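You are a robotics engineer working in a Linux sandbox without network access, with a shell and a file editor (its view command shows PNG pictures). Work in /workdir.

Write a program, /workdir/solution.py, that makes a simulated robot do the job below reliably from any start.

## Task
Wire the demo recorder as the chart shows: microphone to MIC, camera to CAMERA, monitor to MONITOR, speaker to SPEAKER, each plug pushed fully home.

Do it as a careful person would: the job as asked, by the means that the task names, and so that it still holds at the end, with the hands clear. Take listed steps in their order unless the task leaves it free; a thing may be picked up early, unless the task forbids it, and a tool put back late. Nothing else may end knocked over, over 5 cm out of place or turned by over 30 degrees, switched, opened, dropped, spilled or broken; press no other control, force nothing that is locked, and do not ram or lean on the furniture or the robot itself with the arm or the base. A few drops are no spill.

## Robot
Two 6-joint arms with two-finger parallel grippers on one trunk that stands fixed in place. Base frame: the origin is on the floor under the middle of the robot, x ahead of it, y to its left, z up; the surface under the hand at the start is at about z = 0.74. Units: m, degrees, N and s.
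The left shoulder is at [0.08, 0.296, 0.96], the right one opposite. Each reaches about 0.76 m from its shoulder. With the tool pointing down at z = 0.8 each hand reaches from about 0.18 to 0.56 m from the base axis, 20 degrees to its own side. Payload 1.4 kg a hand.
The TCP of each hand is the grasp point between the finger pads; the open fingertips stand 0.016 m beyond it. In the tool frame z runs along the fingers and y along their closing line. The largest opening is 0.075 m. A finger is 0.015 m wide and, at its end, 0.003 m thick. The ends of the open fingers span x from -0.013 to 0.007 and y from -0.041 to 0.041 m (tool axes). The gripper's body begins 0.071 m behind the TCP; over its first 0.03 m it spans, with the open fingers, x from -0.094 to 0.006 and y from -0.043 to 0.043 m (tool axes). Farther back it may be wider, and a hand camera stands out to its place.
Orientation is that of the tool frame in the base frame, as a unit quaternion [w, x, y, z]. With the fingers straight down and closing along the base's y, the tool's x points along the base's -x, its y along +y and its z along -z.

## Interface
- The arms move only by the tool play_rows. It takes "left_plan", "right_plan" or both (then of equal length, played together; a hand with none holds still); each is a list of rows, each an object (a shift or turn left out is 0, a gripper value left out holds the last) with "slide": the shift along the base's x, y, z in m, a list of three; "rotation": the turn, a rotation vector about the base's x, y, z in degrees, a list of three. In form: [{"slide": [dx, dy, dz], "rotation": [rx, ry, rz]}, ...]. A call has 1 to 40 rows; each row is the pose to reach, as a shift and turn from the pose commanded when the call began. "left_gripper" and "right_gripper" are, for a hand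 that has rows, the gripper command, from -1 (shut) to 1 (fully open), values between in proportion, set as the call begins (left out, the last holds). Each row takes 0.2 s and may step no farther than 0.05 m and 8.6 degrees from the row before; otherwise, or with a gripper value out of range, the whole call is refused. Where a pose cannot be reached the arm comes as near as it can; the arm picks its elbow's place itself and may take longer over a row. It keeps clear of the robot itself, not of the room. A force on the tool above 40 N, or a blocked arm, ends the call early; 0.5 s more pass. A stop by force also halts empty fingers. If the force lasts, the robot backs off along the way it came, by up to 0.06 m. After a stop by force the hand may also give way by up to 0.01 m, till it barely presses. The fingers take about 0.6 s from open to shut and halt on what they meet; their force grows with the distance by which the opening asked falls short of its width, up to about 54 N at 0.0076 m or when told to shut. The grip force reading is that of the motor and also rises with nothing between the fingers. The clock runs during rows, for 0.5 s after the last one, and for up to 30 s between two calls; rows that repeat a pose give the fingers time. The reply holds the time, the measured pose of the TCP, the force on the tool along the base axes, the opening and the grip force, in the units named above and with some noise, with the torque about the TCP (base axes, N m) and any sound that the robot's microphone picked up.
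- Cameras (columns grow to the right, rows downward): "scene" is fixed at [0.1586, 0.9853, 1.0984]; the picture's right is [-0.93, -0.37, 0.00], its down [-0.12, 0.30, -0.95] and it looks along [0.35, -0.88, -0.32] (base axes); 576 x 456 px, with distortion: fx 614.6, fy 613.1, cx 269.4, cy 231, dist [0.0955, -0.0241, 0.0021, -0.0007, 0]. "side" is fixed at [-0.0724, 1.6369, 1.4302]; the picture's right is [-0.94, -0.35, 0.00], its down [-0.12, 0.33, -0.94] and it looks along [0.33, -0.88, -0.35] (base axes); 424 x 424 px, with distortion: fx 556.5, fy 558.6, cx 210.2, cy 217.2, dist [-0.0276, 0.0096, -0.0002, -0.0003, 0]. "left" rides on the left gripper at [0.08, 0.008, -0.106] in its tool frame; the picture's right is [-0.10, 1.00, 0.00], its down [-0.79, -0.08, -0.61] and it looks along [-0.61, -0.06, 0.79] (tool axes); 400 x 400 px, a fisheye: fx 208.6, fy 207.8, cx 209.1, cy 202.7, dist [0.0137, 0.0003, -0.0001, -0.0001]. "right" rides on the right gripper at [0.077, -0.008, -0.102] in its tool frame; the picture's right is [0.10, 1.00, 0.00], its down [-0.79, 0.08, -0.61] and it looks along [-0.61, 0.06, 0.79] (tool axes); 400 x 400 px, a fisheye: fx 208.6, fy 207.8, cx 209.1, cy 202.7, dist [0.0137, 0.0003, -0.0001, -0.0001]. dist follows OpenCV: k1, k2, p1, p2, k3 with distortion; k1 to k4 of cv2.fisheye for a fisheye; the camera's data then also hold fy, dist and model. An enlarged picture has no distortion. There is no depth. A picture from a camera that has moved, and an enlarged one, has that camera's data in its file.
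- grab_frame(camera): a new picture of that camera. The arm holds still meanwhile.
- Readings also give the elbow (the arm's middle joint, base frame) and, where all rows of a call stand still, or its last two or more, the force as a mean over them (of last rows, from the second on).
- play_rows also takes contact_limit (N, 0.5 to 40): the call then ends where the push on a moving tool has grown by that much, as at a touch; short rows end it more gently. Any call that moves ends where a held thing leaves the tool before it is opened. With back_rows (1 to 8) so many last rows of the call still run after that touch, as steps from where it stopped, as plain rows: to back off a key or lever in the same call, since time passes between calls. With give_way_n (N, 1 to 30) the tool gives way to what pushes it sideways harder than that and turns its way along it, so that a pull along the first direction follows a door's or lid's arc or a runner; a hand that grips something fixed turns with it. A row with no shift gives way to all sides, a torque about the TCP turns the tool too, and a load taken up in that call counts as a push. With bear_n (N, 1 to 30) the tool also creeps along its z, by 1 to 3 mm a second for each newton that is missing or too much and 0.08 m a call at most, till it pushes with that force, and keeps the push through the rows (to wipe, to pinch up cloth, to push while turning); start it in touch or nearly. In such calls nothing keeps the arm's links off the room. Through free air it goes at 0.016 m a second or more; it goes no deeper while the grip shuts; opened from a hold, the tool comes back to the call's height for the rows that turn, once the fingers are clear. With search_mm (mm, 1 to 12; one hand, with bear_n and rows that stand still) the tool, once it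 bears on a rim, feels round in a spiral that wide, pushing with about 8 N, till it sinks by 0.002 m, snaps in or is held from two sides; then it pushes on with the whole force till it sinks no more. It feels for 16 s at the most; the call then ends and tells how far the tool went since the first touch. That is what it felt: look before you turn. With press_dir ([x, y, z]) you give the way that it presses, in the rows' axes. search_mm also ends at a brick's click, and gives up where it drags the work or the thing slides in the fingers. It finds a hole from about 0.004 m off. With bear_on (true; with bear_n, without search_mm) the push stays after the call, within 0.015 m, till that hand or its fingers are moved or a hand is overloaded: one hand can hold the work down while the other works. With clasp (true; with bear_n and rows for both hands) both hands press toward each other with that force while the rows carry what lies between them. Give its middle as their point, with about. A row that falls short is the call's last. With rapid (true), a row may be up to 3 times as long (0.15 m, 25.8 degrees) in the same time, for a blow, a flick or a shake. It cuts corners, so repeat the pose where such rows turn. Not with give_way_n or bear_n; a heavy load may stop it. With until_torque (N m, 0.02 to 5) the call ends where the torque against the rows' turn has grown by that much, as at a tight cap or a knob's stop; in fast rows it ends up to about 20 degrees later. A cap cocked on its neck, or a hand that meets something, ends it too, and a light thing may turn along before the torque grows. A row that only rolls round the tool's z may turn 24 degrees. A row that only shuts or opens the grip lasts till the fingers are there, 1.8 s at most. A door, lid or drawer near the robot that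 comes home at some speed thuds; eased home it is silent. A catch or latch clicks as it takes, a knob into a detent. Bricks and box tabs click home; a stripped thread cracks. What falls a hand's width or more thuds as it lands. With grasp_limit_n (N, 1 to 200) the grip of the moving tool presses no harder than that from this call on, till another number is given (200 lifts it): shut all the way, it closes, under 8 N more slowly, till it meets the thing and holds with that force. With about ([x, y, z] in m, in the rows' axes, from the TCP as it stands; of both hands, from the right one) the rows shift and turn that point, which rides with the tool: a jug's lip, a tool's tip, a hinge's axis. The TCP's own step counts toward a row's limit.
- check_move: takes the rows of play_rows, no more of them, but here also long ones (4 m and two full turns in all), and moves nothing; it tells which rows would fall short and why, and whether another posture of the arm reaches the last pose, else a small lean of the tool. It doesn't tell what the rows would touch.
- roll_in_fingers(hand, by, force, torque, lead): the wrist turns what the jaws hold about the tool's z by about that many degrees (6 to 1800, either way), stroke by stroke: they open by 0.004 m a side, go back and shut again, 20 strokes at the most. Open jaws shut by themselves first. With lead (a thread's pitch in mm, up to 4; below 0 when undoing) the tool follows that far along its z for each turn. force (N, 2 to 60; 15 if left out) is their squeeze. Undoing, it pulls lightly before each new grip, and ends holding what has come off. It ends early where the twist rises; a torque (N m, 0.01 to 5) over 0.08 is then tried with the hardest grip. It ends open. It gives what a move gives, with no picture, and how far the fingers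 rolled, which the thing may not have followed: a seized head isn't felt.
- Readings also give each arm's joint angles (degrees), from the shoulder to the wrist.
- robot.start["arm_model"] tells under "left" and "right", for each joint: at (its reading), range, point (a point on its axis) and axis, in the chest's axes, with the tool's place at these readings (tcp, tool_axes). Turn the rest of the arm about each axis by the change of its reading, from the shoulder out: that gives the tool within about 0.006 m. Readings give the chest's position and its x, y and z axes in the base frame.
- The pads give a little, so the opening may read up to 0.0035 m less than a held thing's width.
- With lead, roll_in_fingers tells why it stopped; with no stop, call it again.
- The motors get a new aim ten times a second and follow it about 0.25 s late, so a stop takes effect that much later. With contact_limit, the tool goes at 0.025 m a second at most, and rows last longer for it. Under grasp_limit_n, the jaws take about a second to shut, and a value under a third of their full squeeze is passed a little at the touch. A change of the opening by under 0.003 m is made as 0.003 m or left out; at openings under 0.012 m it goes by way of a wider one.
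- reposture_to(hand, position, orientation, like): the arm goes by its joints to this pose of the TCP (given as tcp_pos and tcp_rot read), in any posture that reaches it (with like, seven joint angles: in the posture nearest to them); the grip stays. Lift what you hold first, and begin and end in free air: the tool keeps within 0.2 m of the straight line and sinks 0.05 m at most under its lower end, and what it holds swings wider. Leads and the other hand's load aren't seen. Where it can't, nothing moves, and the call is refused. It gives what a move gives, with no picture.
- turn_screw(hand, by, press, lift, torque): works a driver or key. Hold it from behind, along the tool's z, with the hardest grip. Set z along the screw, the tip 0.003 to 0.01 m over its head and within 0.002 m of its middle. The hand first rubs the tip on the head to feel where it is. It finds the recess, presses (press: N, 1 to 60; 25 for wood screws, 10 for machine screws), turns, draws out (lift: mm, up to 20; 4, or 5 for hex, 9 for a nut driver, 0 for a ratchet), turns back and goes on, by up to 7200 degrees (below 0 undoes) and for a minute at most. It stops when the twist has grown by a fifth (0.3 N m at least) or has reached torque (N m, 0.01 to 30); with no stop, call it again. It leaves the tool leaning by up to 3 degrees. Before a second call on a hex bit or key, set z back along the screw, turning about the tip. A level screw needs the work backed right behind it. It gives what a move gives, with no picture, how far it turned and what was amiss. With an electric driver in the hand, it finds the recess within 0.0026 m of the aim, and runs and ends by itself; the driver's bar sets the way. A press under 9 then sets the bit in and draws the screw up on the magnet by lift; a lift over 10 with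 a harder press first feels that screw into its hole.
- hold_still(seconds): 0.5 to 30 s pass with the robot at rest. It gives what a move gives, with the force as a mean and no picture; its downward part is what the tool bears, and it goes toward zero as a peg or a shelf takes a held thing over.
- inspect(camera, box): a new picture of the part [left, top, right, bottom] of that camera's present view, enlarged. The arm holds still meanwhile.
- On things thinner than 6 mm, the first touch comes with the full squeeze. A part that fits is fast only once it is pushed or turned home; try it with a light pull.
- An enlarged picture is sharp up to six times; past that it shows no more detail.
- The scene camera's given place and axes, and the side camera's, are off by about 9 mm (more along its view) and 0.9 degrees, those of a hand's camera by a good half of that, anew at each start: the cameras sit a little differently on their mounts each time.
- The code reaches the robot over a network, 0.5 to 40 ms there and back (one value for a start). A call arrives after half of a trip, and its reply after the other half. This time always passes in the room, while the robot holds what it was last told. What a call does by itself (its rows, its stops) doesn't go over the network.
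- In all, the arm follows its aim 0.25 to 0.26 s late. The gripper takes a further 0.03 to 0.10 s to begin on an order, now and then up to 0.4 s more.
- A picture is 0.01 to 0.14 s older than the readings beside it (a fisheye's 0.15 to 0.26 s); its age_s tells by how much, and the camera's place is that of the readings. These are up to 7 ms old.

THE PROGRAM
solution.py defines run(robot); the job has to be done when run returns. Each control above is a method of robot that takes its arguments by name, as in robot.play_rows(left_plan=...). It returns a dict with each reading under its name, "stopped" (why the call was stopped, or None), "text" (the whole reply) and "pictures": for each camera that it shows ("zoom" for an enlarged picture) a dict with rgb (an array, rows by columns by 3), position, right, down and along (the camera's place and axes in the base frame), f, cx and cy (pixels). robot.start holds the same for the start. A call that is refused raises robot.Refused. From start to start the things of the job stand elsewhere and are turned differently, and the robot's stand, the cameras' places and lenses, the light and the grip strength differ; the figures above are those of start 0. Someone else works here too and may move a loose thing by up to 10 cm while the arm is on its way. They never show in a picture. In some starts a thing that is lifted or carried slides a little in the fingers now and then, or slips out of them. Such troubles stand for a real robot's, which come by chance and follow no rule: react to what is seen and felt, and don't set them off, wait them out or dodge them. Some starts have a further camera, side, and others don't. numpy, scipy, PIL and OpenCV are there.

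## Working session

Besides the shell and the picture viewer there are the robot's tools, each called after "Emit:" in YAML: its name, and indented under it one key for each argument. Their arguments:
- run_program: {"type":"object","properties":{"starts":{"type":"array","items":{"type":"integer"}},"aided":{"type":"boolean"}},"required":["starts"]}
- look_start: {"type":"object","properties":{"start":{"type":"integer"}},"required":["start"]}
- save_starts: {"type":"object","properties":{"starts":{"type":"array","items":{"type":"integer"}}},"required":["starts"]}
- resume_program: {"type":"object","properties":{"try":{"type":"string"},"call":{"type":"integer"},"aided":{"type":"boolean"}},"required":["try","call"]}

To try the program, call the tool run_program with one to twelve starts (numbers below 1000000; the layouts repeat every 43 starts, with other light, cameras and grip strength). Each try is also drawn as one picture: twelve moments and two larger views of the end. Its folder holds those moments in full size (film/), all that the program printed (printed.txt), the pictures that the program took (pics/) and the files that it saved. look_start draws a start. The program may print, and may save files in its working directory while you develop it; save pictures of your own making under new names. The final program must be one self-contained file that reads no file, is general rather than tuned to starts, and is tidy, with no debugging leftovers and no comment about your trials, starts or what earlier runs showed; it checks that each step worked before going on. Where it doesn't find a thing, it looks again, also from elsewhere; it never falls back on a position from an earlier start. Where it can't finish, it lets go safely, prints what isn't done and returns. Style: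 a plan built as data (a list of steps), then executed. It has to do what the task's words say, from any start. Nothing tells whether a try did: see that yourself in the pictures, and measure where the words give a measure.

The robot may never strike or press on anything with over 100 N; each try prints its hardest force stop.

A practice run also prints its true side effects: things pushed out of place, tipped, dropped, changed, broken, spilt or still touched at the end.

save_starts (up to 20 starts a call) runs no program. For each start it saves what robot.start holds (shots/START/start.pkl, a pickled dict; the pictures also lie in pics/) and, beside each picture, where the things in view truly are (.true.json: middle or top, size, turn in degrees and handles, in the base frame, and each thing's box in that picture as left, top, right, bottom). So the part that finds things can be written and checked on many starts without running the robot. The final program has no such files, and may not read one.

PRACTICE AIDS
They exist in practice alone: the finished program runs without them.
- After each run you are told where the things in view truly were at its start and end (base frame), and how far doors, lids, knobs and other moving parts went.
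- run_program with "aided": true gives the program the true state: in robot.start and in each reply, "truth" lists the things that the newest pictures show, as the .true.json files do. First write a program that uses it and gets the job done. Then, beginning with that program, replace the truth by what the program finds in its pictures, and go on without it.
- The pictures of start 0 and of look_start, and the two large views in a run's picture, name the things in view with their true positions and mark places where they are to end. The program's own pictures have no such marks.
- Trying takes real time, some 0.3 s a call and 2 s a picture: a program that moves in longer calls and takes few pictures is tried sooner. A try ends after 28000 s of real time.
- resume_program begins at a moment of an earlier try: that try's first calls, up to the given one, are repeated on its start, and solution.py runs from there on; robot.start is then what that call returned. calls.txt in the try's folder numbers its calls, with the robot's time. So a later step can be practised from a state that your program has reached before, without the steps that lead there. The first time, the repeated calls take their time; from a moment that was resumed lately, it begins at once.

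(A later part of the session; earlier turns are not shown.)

```bash
cd /workdir && ls && wc -l src/* && cat src/e_job.py
```

```text
dev
out
pics
runs
shots
solution.py
src
src_v1
start0
tools
  203 src/a_geometry.py
  152 src/b_panels.py
  350 src/c_arm.py
  153 src/d_plugs.py
  494 src/e_job.py
   14 src/z_run.py
 1366 total


# ---------------------------------------------------------------- the job

# One plug to put in: the hand, the lead and the socket. The first plug of a lead is laid down at `stage` (y) to be
# taken from behind, and then draws the lead along the line `track` (x), so that the second plug comes to lie there.
# A `neighbour` is a lead that still lies loose beside it, and may have to be lifted out of the way.
Step = namedtuple("Step", "hand lead socket stage track neighbour", defaults=(None, None, None))
PLAN = [Step("left", RED, "MIC", 0.22, -0.12, GREY), Step("left", RED, "microphone"),
        Step("left", GREY, "CAMERA", 0.32, -0.14), Step("left", GREY, "camera"),
        Step("right", BLACK, "MONITOR", -0.2, -0.12, GREEN), Step("right", BLACK, "monitor"),
        Step("right", GREEN, "SPEAKER", -0.26, -0.12), Step("right", GREEN, "speaker")]

# How far a plug may be from where it is thought to be: along, across and up; roll, pitch and heading.
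ON_BENCH = (0.005, 0.005, 0.0005, DEG, DEG, 10 * DEG)
IN_FINGERS = (0.002, 0.0003, 0.0012, DEG, 4 * DEG, 0.7 * DEG)
IN_SOCKET = (0.004, 0.0005, 0.0005, DEG, DEG, DEG)
PINCH = 0.007
DROOP = np.array([0, 0, 0.0007])
AHEAD, ACROSS = np.array([1.0, 0, 0]), np.array([0, 1.0, 1])
FORCES = (4, 7, 11, 15, 18, 20, 25, 29, 31, 31, 31)
STEADY_FORCE = 20
BENDING = np.array([0.00029, 0, 0.00019])
ROCKING = np.array([(0, 0, 0), (0, 0, -3), (0, 0, -4), (0, 0, 0), (0, 0, 3), (0, 0, 0), (0, 2, -1), (0, 2.5, 0),
                    (0, 0, 0), (0, -2, -1), (0, -2.5, 0), (0, 0, 0)])
FINGER_ENDS = apply(TOOL_IN_GRIP, corners((-0.0055, 0.0065), (-0.008, 0.008), (0.0155,)))


def socket_pose(name):
    return level(0, SOCKETS[name][0] / 1000, SOCKET_HEIGHT, 0)


def tip_of(lead):
    return pose((BODY_END + lead.pin_length, 0, 0))


def raised(grip, height):
    return pose((0, 0, height)) @ grip


def on_bench(grip):
    """The same pose at the height where the fingertips touch the bench."""
    return raised(grip, -apply(grip, FINGER_ENDS)[:, 2].min())


class Wiring:
    """The state of the job, and the skills that its steps are made of."""

    def __init__(self, robot):
        self.readings, self.obstacles = dict(robot.start), list(FIXTURES)
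        self.arms = {name: Arm(robot, self.readings, name, self.obstacles) for name in ("left", "right")}
        self.robot, self.row, self.ready = robot, None, set()
        self.last_seen, self.done, self.lodged, self.set_aside = {}, [], set(), set()

    # -- getting the bearings

    def find_devices(self, arm):
        """Looks at the panels from a safe distance until their lettering is recognised."""
        views = [View(picture) for name, picture in self.readings["pictures"].items() if name != "side"]
        for attempt in range(9):
            rows = [self.row] if self.row is not None and attempt < 3 else guess_rows(views)
            if not rows:
                views = [View(self.robot.grab_frame(camera=name)["pictures"][name]) for name in ("scene", *self.arms)]
                continue
            row = rows[attempt // 3 % len(rows)]
            for each in self.arms.values():
                if each.name not in self.ready:
                    each.row = row
                if each is not arm:
                    self.park(each)
            with suppress(Trouble):
                arm.travel(grip_pose(-0.13, arm.side * (0.13, 0.03, 0.22)[attempt % 3], 0.17, 0, 4))
            view = arm.look()
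            for turn in (0, 6, -6, 12, -12):
                arm.row = row @ level(0, 0, 0, turn)
                if arm.register([view], 0.08, 8):
                    self.row = arm.tool_read @ GRIP_IN_TOOL @ inverse(arm.grip)
                    return
            view.frame = view.read
            views.append(view)
        raise Trouble("the devices were not found")

    def calibrate(self, arm):
        """Teaches the arm where its camera and its fingertips truly are."""
        self.find_devices(arm)
        side, tips, sights = arm.side, False, 0
        for x, y, z, heading, pitch in ((-0.1, 0.05, 0.12, 0, 0), (-0.11, 0.2, 0.08, 0, -32), (-0.1, 0.26, 0.12, 0, 0),
                                        (-0.12, 0.3, 0.08, -40, 0), (-0.12, 0.1, 0.08, 45, 0),
                                        (-0.09, 0.1, 0.07, 0, -32), (-0.09, 0.17, 0.05, 0, 0)):
            try:
                arm.travel(grip_pose(x, side * y, z, side * heading, pitch))
            except Trouble:
                continue
            sights += arm.register([arm.look()], 0.03)
            tips = tips or pitch < 0 and arm.calibrate_fingertips()
        if sights < 3 or not tips:
            raise Trouble(f"the {arm.name} arm could not get its bearings")
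        self.ready.add(arm.name)

    # -- finding a plug

    def masked(self, arm, view, margin=0.002):
        """Mask of what the hand, the devices and the seated plugs cover in a picture."""
        boxes = [np.array(box) + (-0.003, 0.003) for box in self.obstacles]
        parts = [corners(xs, ys, zs) for xs, span, zs in boxes
                 for cuts in [np.linspace(*span, 1 + int(np.ptp(span) / 0.08 + 1))] for ys in zip(cuts, cuts[1:])]
        return arm.hidden(view, margin) | view.cover(parts)

    def look_down(self, arm, x, y, height):
        """Brings the camera over a place on the bench, as nearly as the arm can."""
        for back, heading, pitch in [(back, heading, pitch) for back in (-0.02, 0.03, -0.07, 0.08, 0.13)
                                     for heading in (0, 35 * arm.side) for pitch in (-32, -17)]:
            grip = level(x, y, height, heading) @ grip_pose(-back, 0, 0, 0, pitch)
            if arm.reach(grip, spare=0.005) is not None and arm.clearance(grip, FULL_OPENING) > 0.025:
                return arm.travel(grip, opening=FULL_OPENING)
        raise Trouble("no view of that place")

    def survey(self, arm, lead, place, height):
        """Looks down on a place: likely poses of this lead's plugs round it."""
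        try:
            self.look_down(arm, *place, height)
        except Trouble:
            return []
        view = arm.look()
        arm.register([view])
        return [guess for _, guess in spot_plugs(view, lead, self.masked(arm, view))]

    def identify(self, arm, lead, guess):
        """The exact pose of a plug that lies about there, or None if there is none."""
        view = arm.zoom(guess[:3, 3], 0.05)
        hidden, fits = self.masked(arm, view), []
        for flip in (0, 180):
            plug, agreed = fit_plug(view, lead, guess @ level(0, 0, 0, flip), ON_BENCH, hidden)
            cable = plastic_on(view, lead, hidden, raised(plug, -0.002), (-0.043, -0.031), (-0.007, 0.008))
            fits.append((agreed + 0.4 * cable.max(1).mean(), agreed, plug))
        _, agreed, plug = max(fits, key=lambda one: one[0])
        return plug if agreed > 0.6 else None

    def find_plug(self, arm, lead, first, usual):
        """A loose plug of the lead: the one that was last seen or, of an untouched lead, the one toward the robot."""
        side, spare = arm.side, None
        expected = self.last_seen.get(lead, np.array((-0.25, usual[1]) if first else usual))
        for count, place in enumerate([self.last_seen.get(lead, usual), usual, (-0.1, 0.27 * side), (-0.08, 0.47 * side),
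                                       (-0.1, 0.1 * side), (0.08, 0.42 * side), (-0.1, -0.05 * side)]):
            guesses = self.survey(arm, lead, place, 0.1 if count < 2 else 0.14)
            for guess in sorted(guesses, key=lambda one: np.linalg.norm(one[:2, 3] - expected)):
                if np.linalg.norm(guess[:2, 3] - place) > 0.07:
                    place = guess[:2, 3]
                    guess = min(self.survey(arm, lead, place, 0.1), default=guess,
                                key=lambda one: np.linalg.norm(one[:2, 3] - place))
                plug = self.identify(arm, lead, guess)
                if plug is not None and (not first or plug[0, 3] < 0.03 or abs(heading_of(plug)) > 90):
                    self.last_seen[lead] = plug[:2, 3]
                    return plug
                spare = spare if plug is None else plug
        if spare is None:
            raise Trouble(f"no loose {lead.colour} plug was found")
        return spare

    def in_the_way(self, arm, step, plug):
        """Whether the neighbouring lead lies where the fingers will close on this plug, or where it is to be laid."""
        view = arm.look()
        hidden, half = self.masked(arm, view), step.lead.body[0] / 2 + 0.011
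        near = [plastic_on(view, step.neighbour, hidden, plug, xs, (-width, width))
                for xs, width in (((-0.02, BODY_END - 0.002), half), ((-0.055, -0.02), 0.01))]
        return (sum((patch > 0.6).sum() for patch in near) > 25
                or any(score > 0.6 and abs(other[1, 3]) < abs(step.stage) + 0.06
                       for score, other in spot_plugs(view, step.neighbour, hidden)))

    # -- taking and laying down

    def choose_grasp(self, arm, lead, plug, flips, pitches, rolls, skews):
        """The least awkward free and reachable pose of the grip on a lying plug, or None."""
        options = itertools.product(flips, pitches, rolls, skews)
        for flip, pitch, roll, skew in sorted(options, key=lambda option: 2.5 * abs(option[2]) + abs(option[3])):
            x, y, _ = apply(plug, (0 if flip else 0.001 - PINCH, 0, 0))
            grip = on_bench(grip_pose(x, y, 0, heading_of(plug) + flip + skew, pitch, roll))
            if (all(arm.clearance(raised(grip, height), self.span(lead)) > 0.004 for height in (0, 0.04, 0.07))
< truncated lines 225-250 >
...seen, agreed = fit_plug(view, lead, plug, np.array(ON_BENCH) * 0.4, arm.hidden(view, 0.001))
        if agreed < 0.35:
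            raise Trouble("the plug is no longer there")
        if agreed > 0.6:
            grip = pose(gap(seen, plug)[:3] * (1, 1, 0)) @ grip
        arm.go(raised(grip, 0.012), raised(grip, -0.002), stride=0.01, touching=True)
        if gap(arm.grip, grip)[2] > 0.003:
            raise Trouble("something lies under the fingers")
        arm.set_opening(0)
        arm.go(raised(grip, 0.035))
        if not self.holds(arm, lead):
            raise Trouble("the fingers did not get the plug")
        return inverse(grip) @ level(*grip[:2, 3], lead.body[1] / 2, heading_of(grip)) @ pose((PINCH, 0, 0))

    def lay_down(self, arm, lead):
        """Lowers the hand to the bench where it is, lets go and rises."""
        grip = on_bench(arm.grip)
        arm.go(raised(grip, 0.012), raised(grip, 0.001), stride=0.015, touching=True)
        arm.set_opening(self.span(lead) + 0.008)
        self.last_seen[lead] = grip[:2, 3]
        arm.go(raised(grip, 0.06))

    def turn_round(self, arm, step, plug):
        """Lays a plug where and so that it can be taken from behind."""
        grip = self.any_grasp(arm, step.lead, plug)
        flip = 180 * (plug[:2, 0] @ grip[:2, 0] < 0)
        pitch, roll = arm.numbers(grip)[4:]
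        side = arm.side
        if step.stage is not None:
            stop, wanted = (-0.135, step.stage), -50 * side
            via = (-0.14, side * max(side * plug[1, 3], side * step.stage + 0.1))
        else:
            stop, wanted = (-0.11, side * np.clip(side * plug[1, 3], 0.22, 0.27)), 40 * side
            via = stop
        ahead = arm.azimuth(stop)
        turn = wrap(wanted + flip - ahead)
        for share in np.arange(1, 0, -0.04):
            goal = raised(on_bench(grip_pose(*stop, 0, ahead + share * turn, pitch, roll)), 0.03)
            if arm.reach(goal, spare=0.008) is not None and arm.clearance(goal, 0.04) > 0.01:
                break
        self.take(arm, step.lead, plug, grip)
        halfway = (arm.numbers(goal)[3] + arm.numbers(grip)[3]) / 2
        arm.go(grip_pose(*via, 0.05, halfway, min(pitch, -20)), goal)
        self.lay_down(arm, step.lead)

    def lay_aside(self, arm, lead, clear_of):
        """Lifts a whole lead off the bench by its near plug, and lays it out straight, away from a place."""
        self.set_aside.add(lead)
        plug = self.find_plug(arm, lead, True, (-0.08, clear_of[1]))
        grip = self.any_grasp(arm, lead, plug)
        lane = arm.side * (0.53 if abs(clear_of[1]) < 0.44 else 0.36)
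        x, y = plug[:2, 3]
        rise = arm.side * max(arm.side * y, 0.35)
        way = []
        for place in ((x + 0.02, (y + rise) / 2, 0.15), (0.02, rise, 0.31), (0.08, lane, 0.31), (0.04, lane, 0.22),
                      (-0.04, lane, 0.11), (-0.13, lane, 0.04)):
            poses = (grip_pose(*place, arm.azimuth(place) * np.clip(place[2] / 0.3, 0, 1), pitch)
                     for pitch in (-24, -12, 0, 12, 24, 36))
            way += itertools.islice((one for one in poses if arm.reach(one, spare=0.004) is not None), 1)
        self.take(arm, lead, plug, grip)
        arm.go(*way, stride=0.016)
        self.lay_down(arm, lead)

    # -- putting a plug in

    def carry(self, arm, step):
        """Brings the held plug before its socket; a first plug draws the lead after it, along the bench."""
        start, end, side = arm.grip[1, 3], socket_pose(step.socket)[1, 3], arm.side
        front = grip_pose(-0.1, end + 0.025 * side, 0.06, 0, -30)
        if step.stage is not None and side * (start - end) > 0.08:
            heading = side * max(-95, side * arm.azimuth((step.track, start)) - 100)
            arm.go(grip_pose(step.track, start - 0.03 * side, 0.15, heading, -10),
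                   grip_pose(step.track, end, 0.15, -95 * side, -10), grip_pose(-0.085, end, 0.1, -30 * side, -15), front)
        else:
            arm.travel(front)

    def see_hold(self, arm, lead, held, view, grip, spread):
        """The plug's pose in the grip, from a picture of it in the fingers."""
        hidden, best = arm.hidden(view, 0.0005), (held, 0)
        for pitch in (0, 10, -10, 20, -20):
            plug, agreed = fit_plug(view, lead, grip @ pose(turn=(0, pitch * DEG, 0)) @ held, spread, hidden,
                                    (0.003, 0.002, 0.001, 0.001))
            if agreed > best[1] + 0.05:
                best = inverse(grip) @ plug, agreed
            if best[1] > 0.85:
                break
        held, agreed = best
        if agreed < 0.5 or np.linalg.norm(gap(held, np.eye(4))[3:]) > 9 * DEG or abs(held[2, 3]) > 0.004:
            raise Trouble("the plug has slid in the fingers")
        return held

    def feel(self, arm, tip):
        """The true pose of the plug's tip while the arm bends under its push."""
        for search in (0.015, 0.03, 0.009):
            grip = arm.grip_under_load(search)
            if grip is not None:
                return grip @ tip
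        raise Trouble("the panel is out of sight")

    def push(self, arm, tip, seen, places, forces):
        """Leads the plug's tip, level, from where it was seen through these places, pushing with these forces."""
        bend, path = arm.grip @ tip @ inverse(seen), [arm.joints]
        strains = [arm.strain((arm.grip @ tip)[:3, 3], force) for force in forces]
        for place in places:
            path.append(arm.joints_for(bend @ pose(place) @ inverse(tip), path[-1])[0])
        arm.follow(np.add(arm.led(path[1:]), strains))

    def touch(self, arm, lead, tip, place):
        """Brings the plug's tip straight up to a place on the panel and sets it on lightly; its pose there."""
        for distance in (0.026, 0.016, 0.006):
            arm.go(pose(place - distance * AHEAD) @ inverse(tip), stride=0.008)
            if distance < 0.02:
                arm.register([arm.look()], 0.007)
        if not self.holds(arm, lead):
            raise Trouble("the plug has slipped out")
        self.push(arm, tip, arm.grip @ tip, place + np.outer(np.arange(-3, 4) * 0.001, AHEAD),
                  np.outer((0, 0, 0, 0, 1, 2.5, FORCES[0]), AHEAD))
        return self.feel(arm, tip)

    def measure_hold(self, arm, step, held):
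        """Where the plug truly sits in the grip: seen against the bench, and its tip touched on the panel."""
        lead, above = step.lead, socket_pose(step.socket)[:3, 3] + (0, 0, 0.01)
        if not self.holds(arm, lead):
            raise Trouble("the plug has slipped out")
        view, grip = arm.zoom(apply(arm.grip @ held, (0.004, 0, 0)), 0.032), arm.grip
        held = self.see_hold(arm, lead, held, view, grip, IN_FINGERS)
        for _ in range(3):
            seen = self.touch(arm, lead, held @ tip_of(lead), above)[:3, 3]
            arm.relax()
            clear = 0.005 < seen[2] - SOCKET_HEIGHT < 0.02
            if clear:
                held = self.see_hold(arm, lead, held @ pose(-seen[0] * AHEAD), view, grip, (0.0003, *IN_FINGERS[1:]))
            if clear and seen[0] < 0.0045:
                return held
            above = above + (0, 0, 0.8 * (SOCKET_HEIGHT + 0.01 - seen[2]))
        raise Missed("the plug's tip did not meet the panel")

    def enter(self, arm, lead, tip, centre):
        """Feels for the socket with the plug's tip until that sinks in; its pose then."""
        share, aim = np.linspace(0, 1, 36), centre
        spiral = np.sin(np.pi * share)[:, None] * np.c_[0 * share, np.cos(24 * share), np.sin(24 * share)]
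        for radius in (0.0025, 0.003, 0.004, 0.004, 0.006, 0.009):
            seen = self.touch(arm, lead, tip, aim)
            miss = (seen[:3, 3] - centre) * ACROSS
            if seen[0, 3] < lead.entry and np.linalg.norm(miss) < radius:
                self.push(arm, tip, seen, centre + radius * spiral, np.outer([2.5] * 35 + [FORCES[0]], AHEAD))
                seen = self.feel(arm, tip)
            if seen[0, 3] > lead.entry and np.linalg.norm((seen[:3, 3] - centre) * ACROSS) < 0.006:
                return seen
            aim = aim - 0.7 * miss
            arm.relax()
        raise Missed("the plug did not find the socket")

    def press_home(self, arm, step, tip, seen):
        """Feeds the plug in with no more force than it takes, rocking it where it sticks, till it snaps home."""
        centre = socket_pose(step.socket)[:3, 3] + DROOP
        level_now, held_force, stride = 0, FORCES[0], 0.003
        for _ in range(40):
            force, depth = FORCES[level_now], seen[0, 3]
            if force > STEADY_FORCE:
                aside = (0, 0, 2 * (level_now % 3 - 1) * (force == FORCES[-1]))
                forces = np.outer((18, force, force, force, 16), AHEAD) + aside
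            else:
                forces = force * AHEAD + (ROCKING if force > 12 else ROCKING[:1])
            places = centre + (depth + stride) * AHEAD + np.outer(forces[:, 0] - held_force, BENDING)
            held_force = 0
            with suppress(Trouble):
                self.push(arm, tip, seen, places, forces)
                held_force = forces[-1, 0]
            seen = self.feel(arm, tip)
            stride = np.clip(1.3 * (seen[0, 3] - depth), 0.002, 0.006)
            level_now += seen[0, 3] - depth < 0.0012
            if seen[0, 3] > 0.003:
                self.lodged.add(step)
            elif force > 12 and step not in self.lodged:
                arm.relax()
                raise Missed("the plug stood on the socket's rim")
            if arm.heard_snap or level_now == len(FORCES) or seen[0, 3] > step.lead.pin_length + 0.005:
                break
        arm.relax()

    def insert(self, arm, step, held):
        """Carries the held plug to its socket, finds that with its tip, pushes the plug home and lets go."""
        centre, arm.heard_snap = socket_pose(step.socket)[:3, 3] + DROOP, False
        for tries_left in (2, 1, 0):
            self.carry(arm, step)
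            try:
                held = self.measure_hold(arm, step, held)
                tip = held @ tip_of(step.lead)
                self.press_home(arm, step, tip, self.enter(arm, step.lead, tip, centre))
                return self.let_go(arm, step)
            except Missed:
                if not tries_left:
                    raise
                arm.go(pose(-0.025 * AHEAD) @ arm.grip)

    def let_go(self, arm, step):
        """Leaves the plug in its socket; it counts as home only if it was heard to snap."""
        y = socket_pose(step.socket)[1, 3]
        arm.set_opening(self.span(step.lead))
        arm.go(pose((-0.02, 0, 0.05)) @ arm.grip)
        if not arm.heard_snap:
            raise Trouble("the plug did not snap home")
        self.obstacles.append(((-0.05, 0), (y - 0.011, y + 0.011), (0.03, 0.048)))
        self.last_seen.pop(step.lead, None)

    def seen_in_socket(self, arm, step):
        """The pose of the plug that sticks in the step's socket, or None."""
        lead, home = step.lead, socket_pose(step.socket) @ pose((-BODY_END, 0, 0))
        arm.travel(grip_pose(-0.075, home[1, 3], 0.095, 0, -18), opening=FULL_OPENING)
        arm.register([arm.look()], 0.007)
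        view = arm.zoom(apply(home, (-0.01, 0, 0)), 0.045)
        plug, agreed = max((fit_plug(view, lead, home @ pose(-out * AHEAD), IN_SOCKET, arm.hidden(view, 0.001))
                            for out in np.arange(0, lead.pin_length, 0.006)), key=lambda result: result[1])
        return plug if agreed > 0.55 else None

    def push_again(self, arm, step, plug):
        """Takes a plug that sticks in its socket and pushes it home."""
        held = pose((PINCH, 0, 0))
        grip, tip = pose(plug[:3, 3]) @ inverse(held), held @ tip_of(step.lead)
        arm.go(raised(grip, 0.03), opening=self.span(step.lead))
        for height in (0.008, 0):
            arm.register([arm.look()])
            arm.go(raised(grip, height), stride=0.008)
        arm.set_opening(0)
        if not self.holds(arm, step.lead):
            raise Trouble("the fingers did not get the plug")
        arm.heard_snap = False
        self.press_home(arm, step, tip, self.feel(arm, tip))
        self.let_go(arm, step)

    # -- the steps of the plan

    def recover(self, arm, step):
        """After a mishap: lays down what the hand holds, or leaves it in its socket, and lifts the hand."""
        arm.relax()
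        if arm.opening > 0.003 and arm.reading("finger_force") > 20 and step not in self.lodged:
            with suppress(Trouble):
                x, y = arm.grip[:2, 3]
                if x > -0.085 and abs(y) < 0.32:
                    arm.go(pose((-0.09 - x, 0, 0)) @ arm.grip)
                self.lay_down(arm, step.lead)
        arm.set_opening(max(arm.opening, self.span(step.lead)))
        with suppress(Trouble):
            arm.go(raised(arm.grip, max(0.005, 0.07 - arm.grip[2, 3])))

    def attempt(self, arm, step):
        """One try at a step; False if it only got the plug ready."""
        plug = self.seen_in_socket(arm, step) if step in self.lodged else None
        if plug is not None:
            self.push_again(arm, step, plug)
            return True
        self.lodged.discard(step)
        first = step.stage is not None
        usual = (-0.06, 0.39 * arm.side) if first else (-0.13, 0.22 * arm.side)
        plug = self.find_plug(arm, step.lead, first, usual)
        if step.neighbour and step.neighbour not in self.set_aside:
            if self.in_the_way(arm, step, plug):
                self.lay_aside(arm, step.neighbour, plug[:2, 3])
                return False
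            self.set_aside.add(step.neighbour)
        grip = self.choose_grasp(arm, step.lead, plug, (0,), (0, 5, -3), (0,), (0, 7, -7, 14, -14, 21, -21))
        if grip is None:
            self.turn_round(arm, step, plug)
            return False
        self.insert(arm, step, self.take(arm, step.lead, plug, grip))
        return True

    def connect(self, step):
        """Carries out one step of the plan, beginning it anew after a mishap."""
        arm, trouble = self.arms[step.hand], Trouble("the plug could not be turned round")
        if arm.name not in self.ready:
            self.calibrate(arm)
        for _ in range(8):
            try:
                if self.attempt(arm, step):
                    return
            except Trouble as mishap:
                trouble = mishap
                with suppress(Trouble):
                    self.recover(arm, step)
        raise trouble

    def park(self, arm):
        """Swings an arm to its side, high over the bench and clear of the devices."""
        to_row = inverse(arm.row)
        if arm.side * arm.tool_read[1, 3] > 0.38 and arm.tool_read[2, 3] > BENCH_HEIGHT + 0.17:
            return
        for x, y, z in ((0.28, 0.45, 0.95), (0.2, 0.42, 1.05), (0.26, 0.3, 1.05)):
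            with suppress(Trouble):
                return arm.travel(to_row @ grip_pose(x, arm.side * y, z, 20 * arm.side, -32), opening=FULL_OPENING)
```

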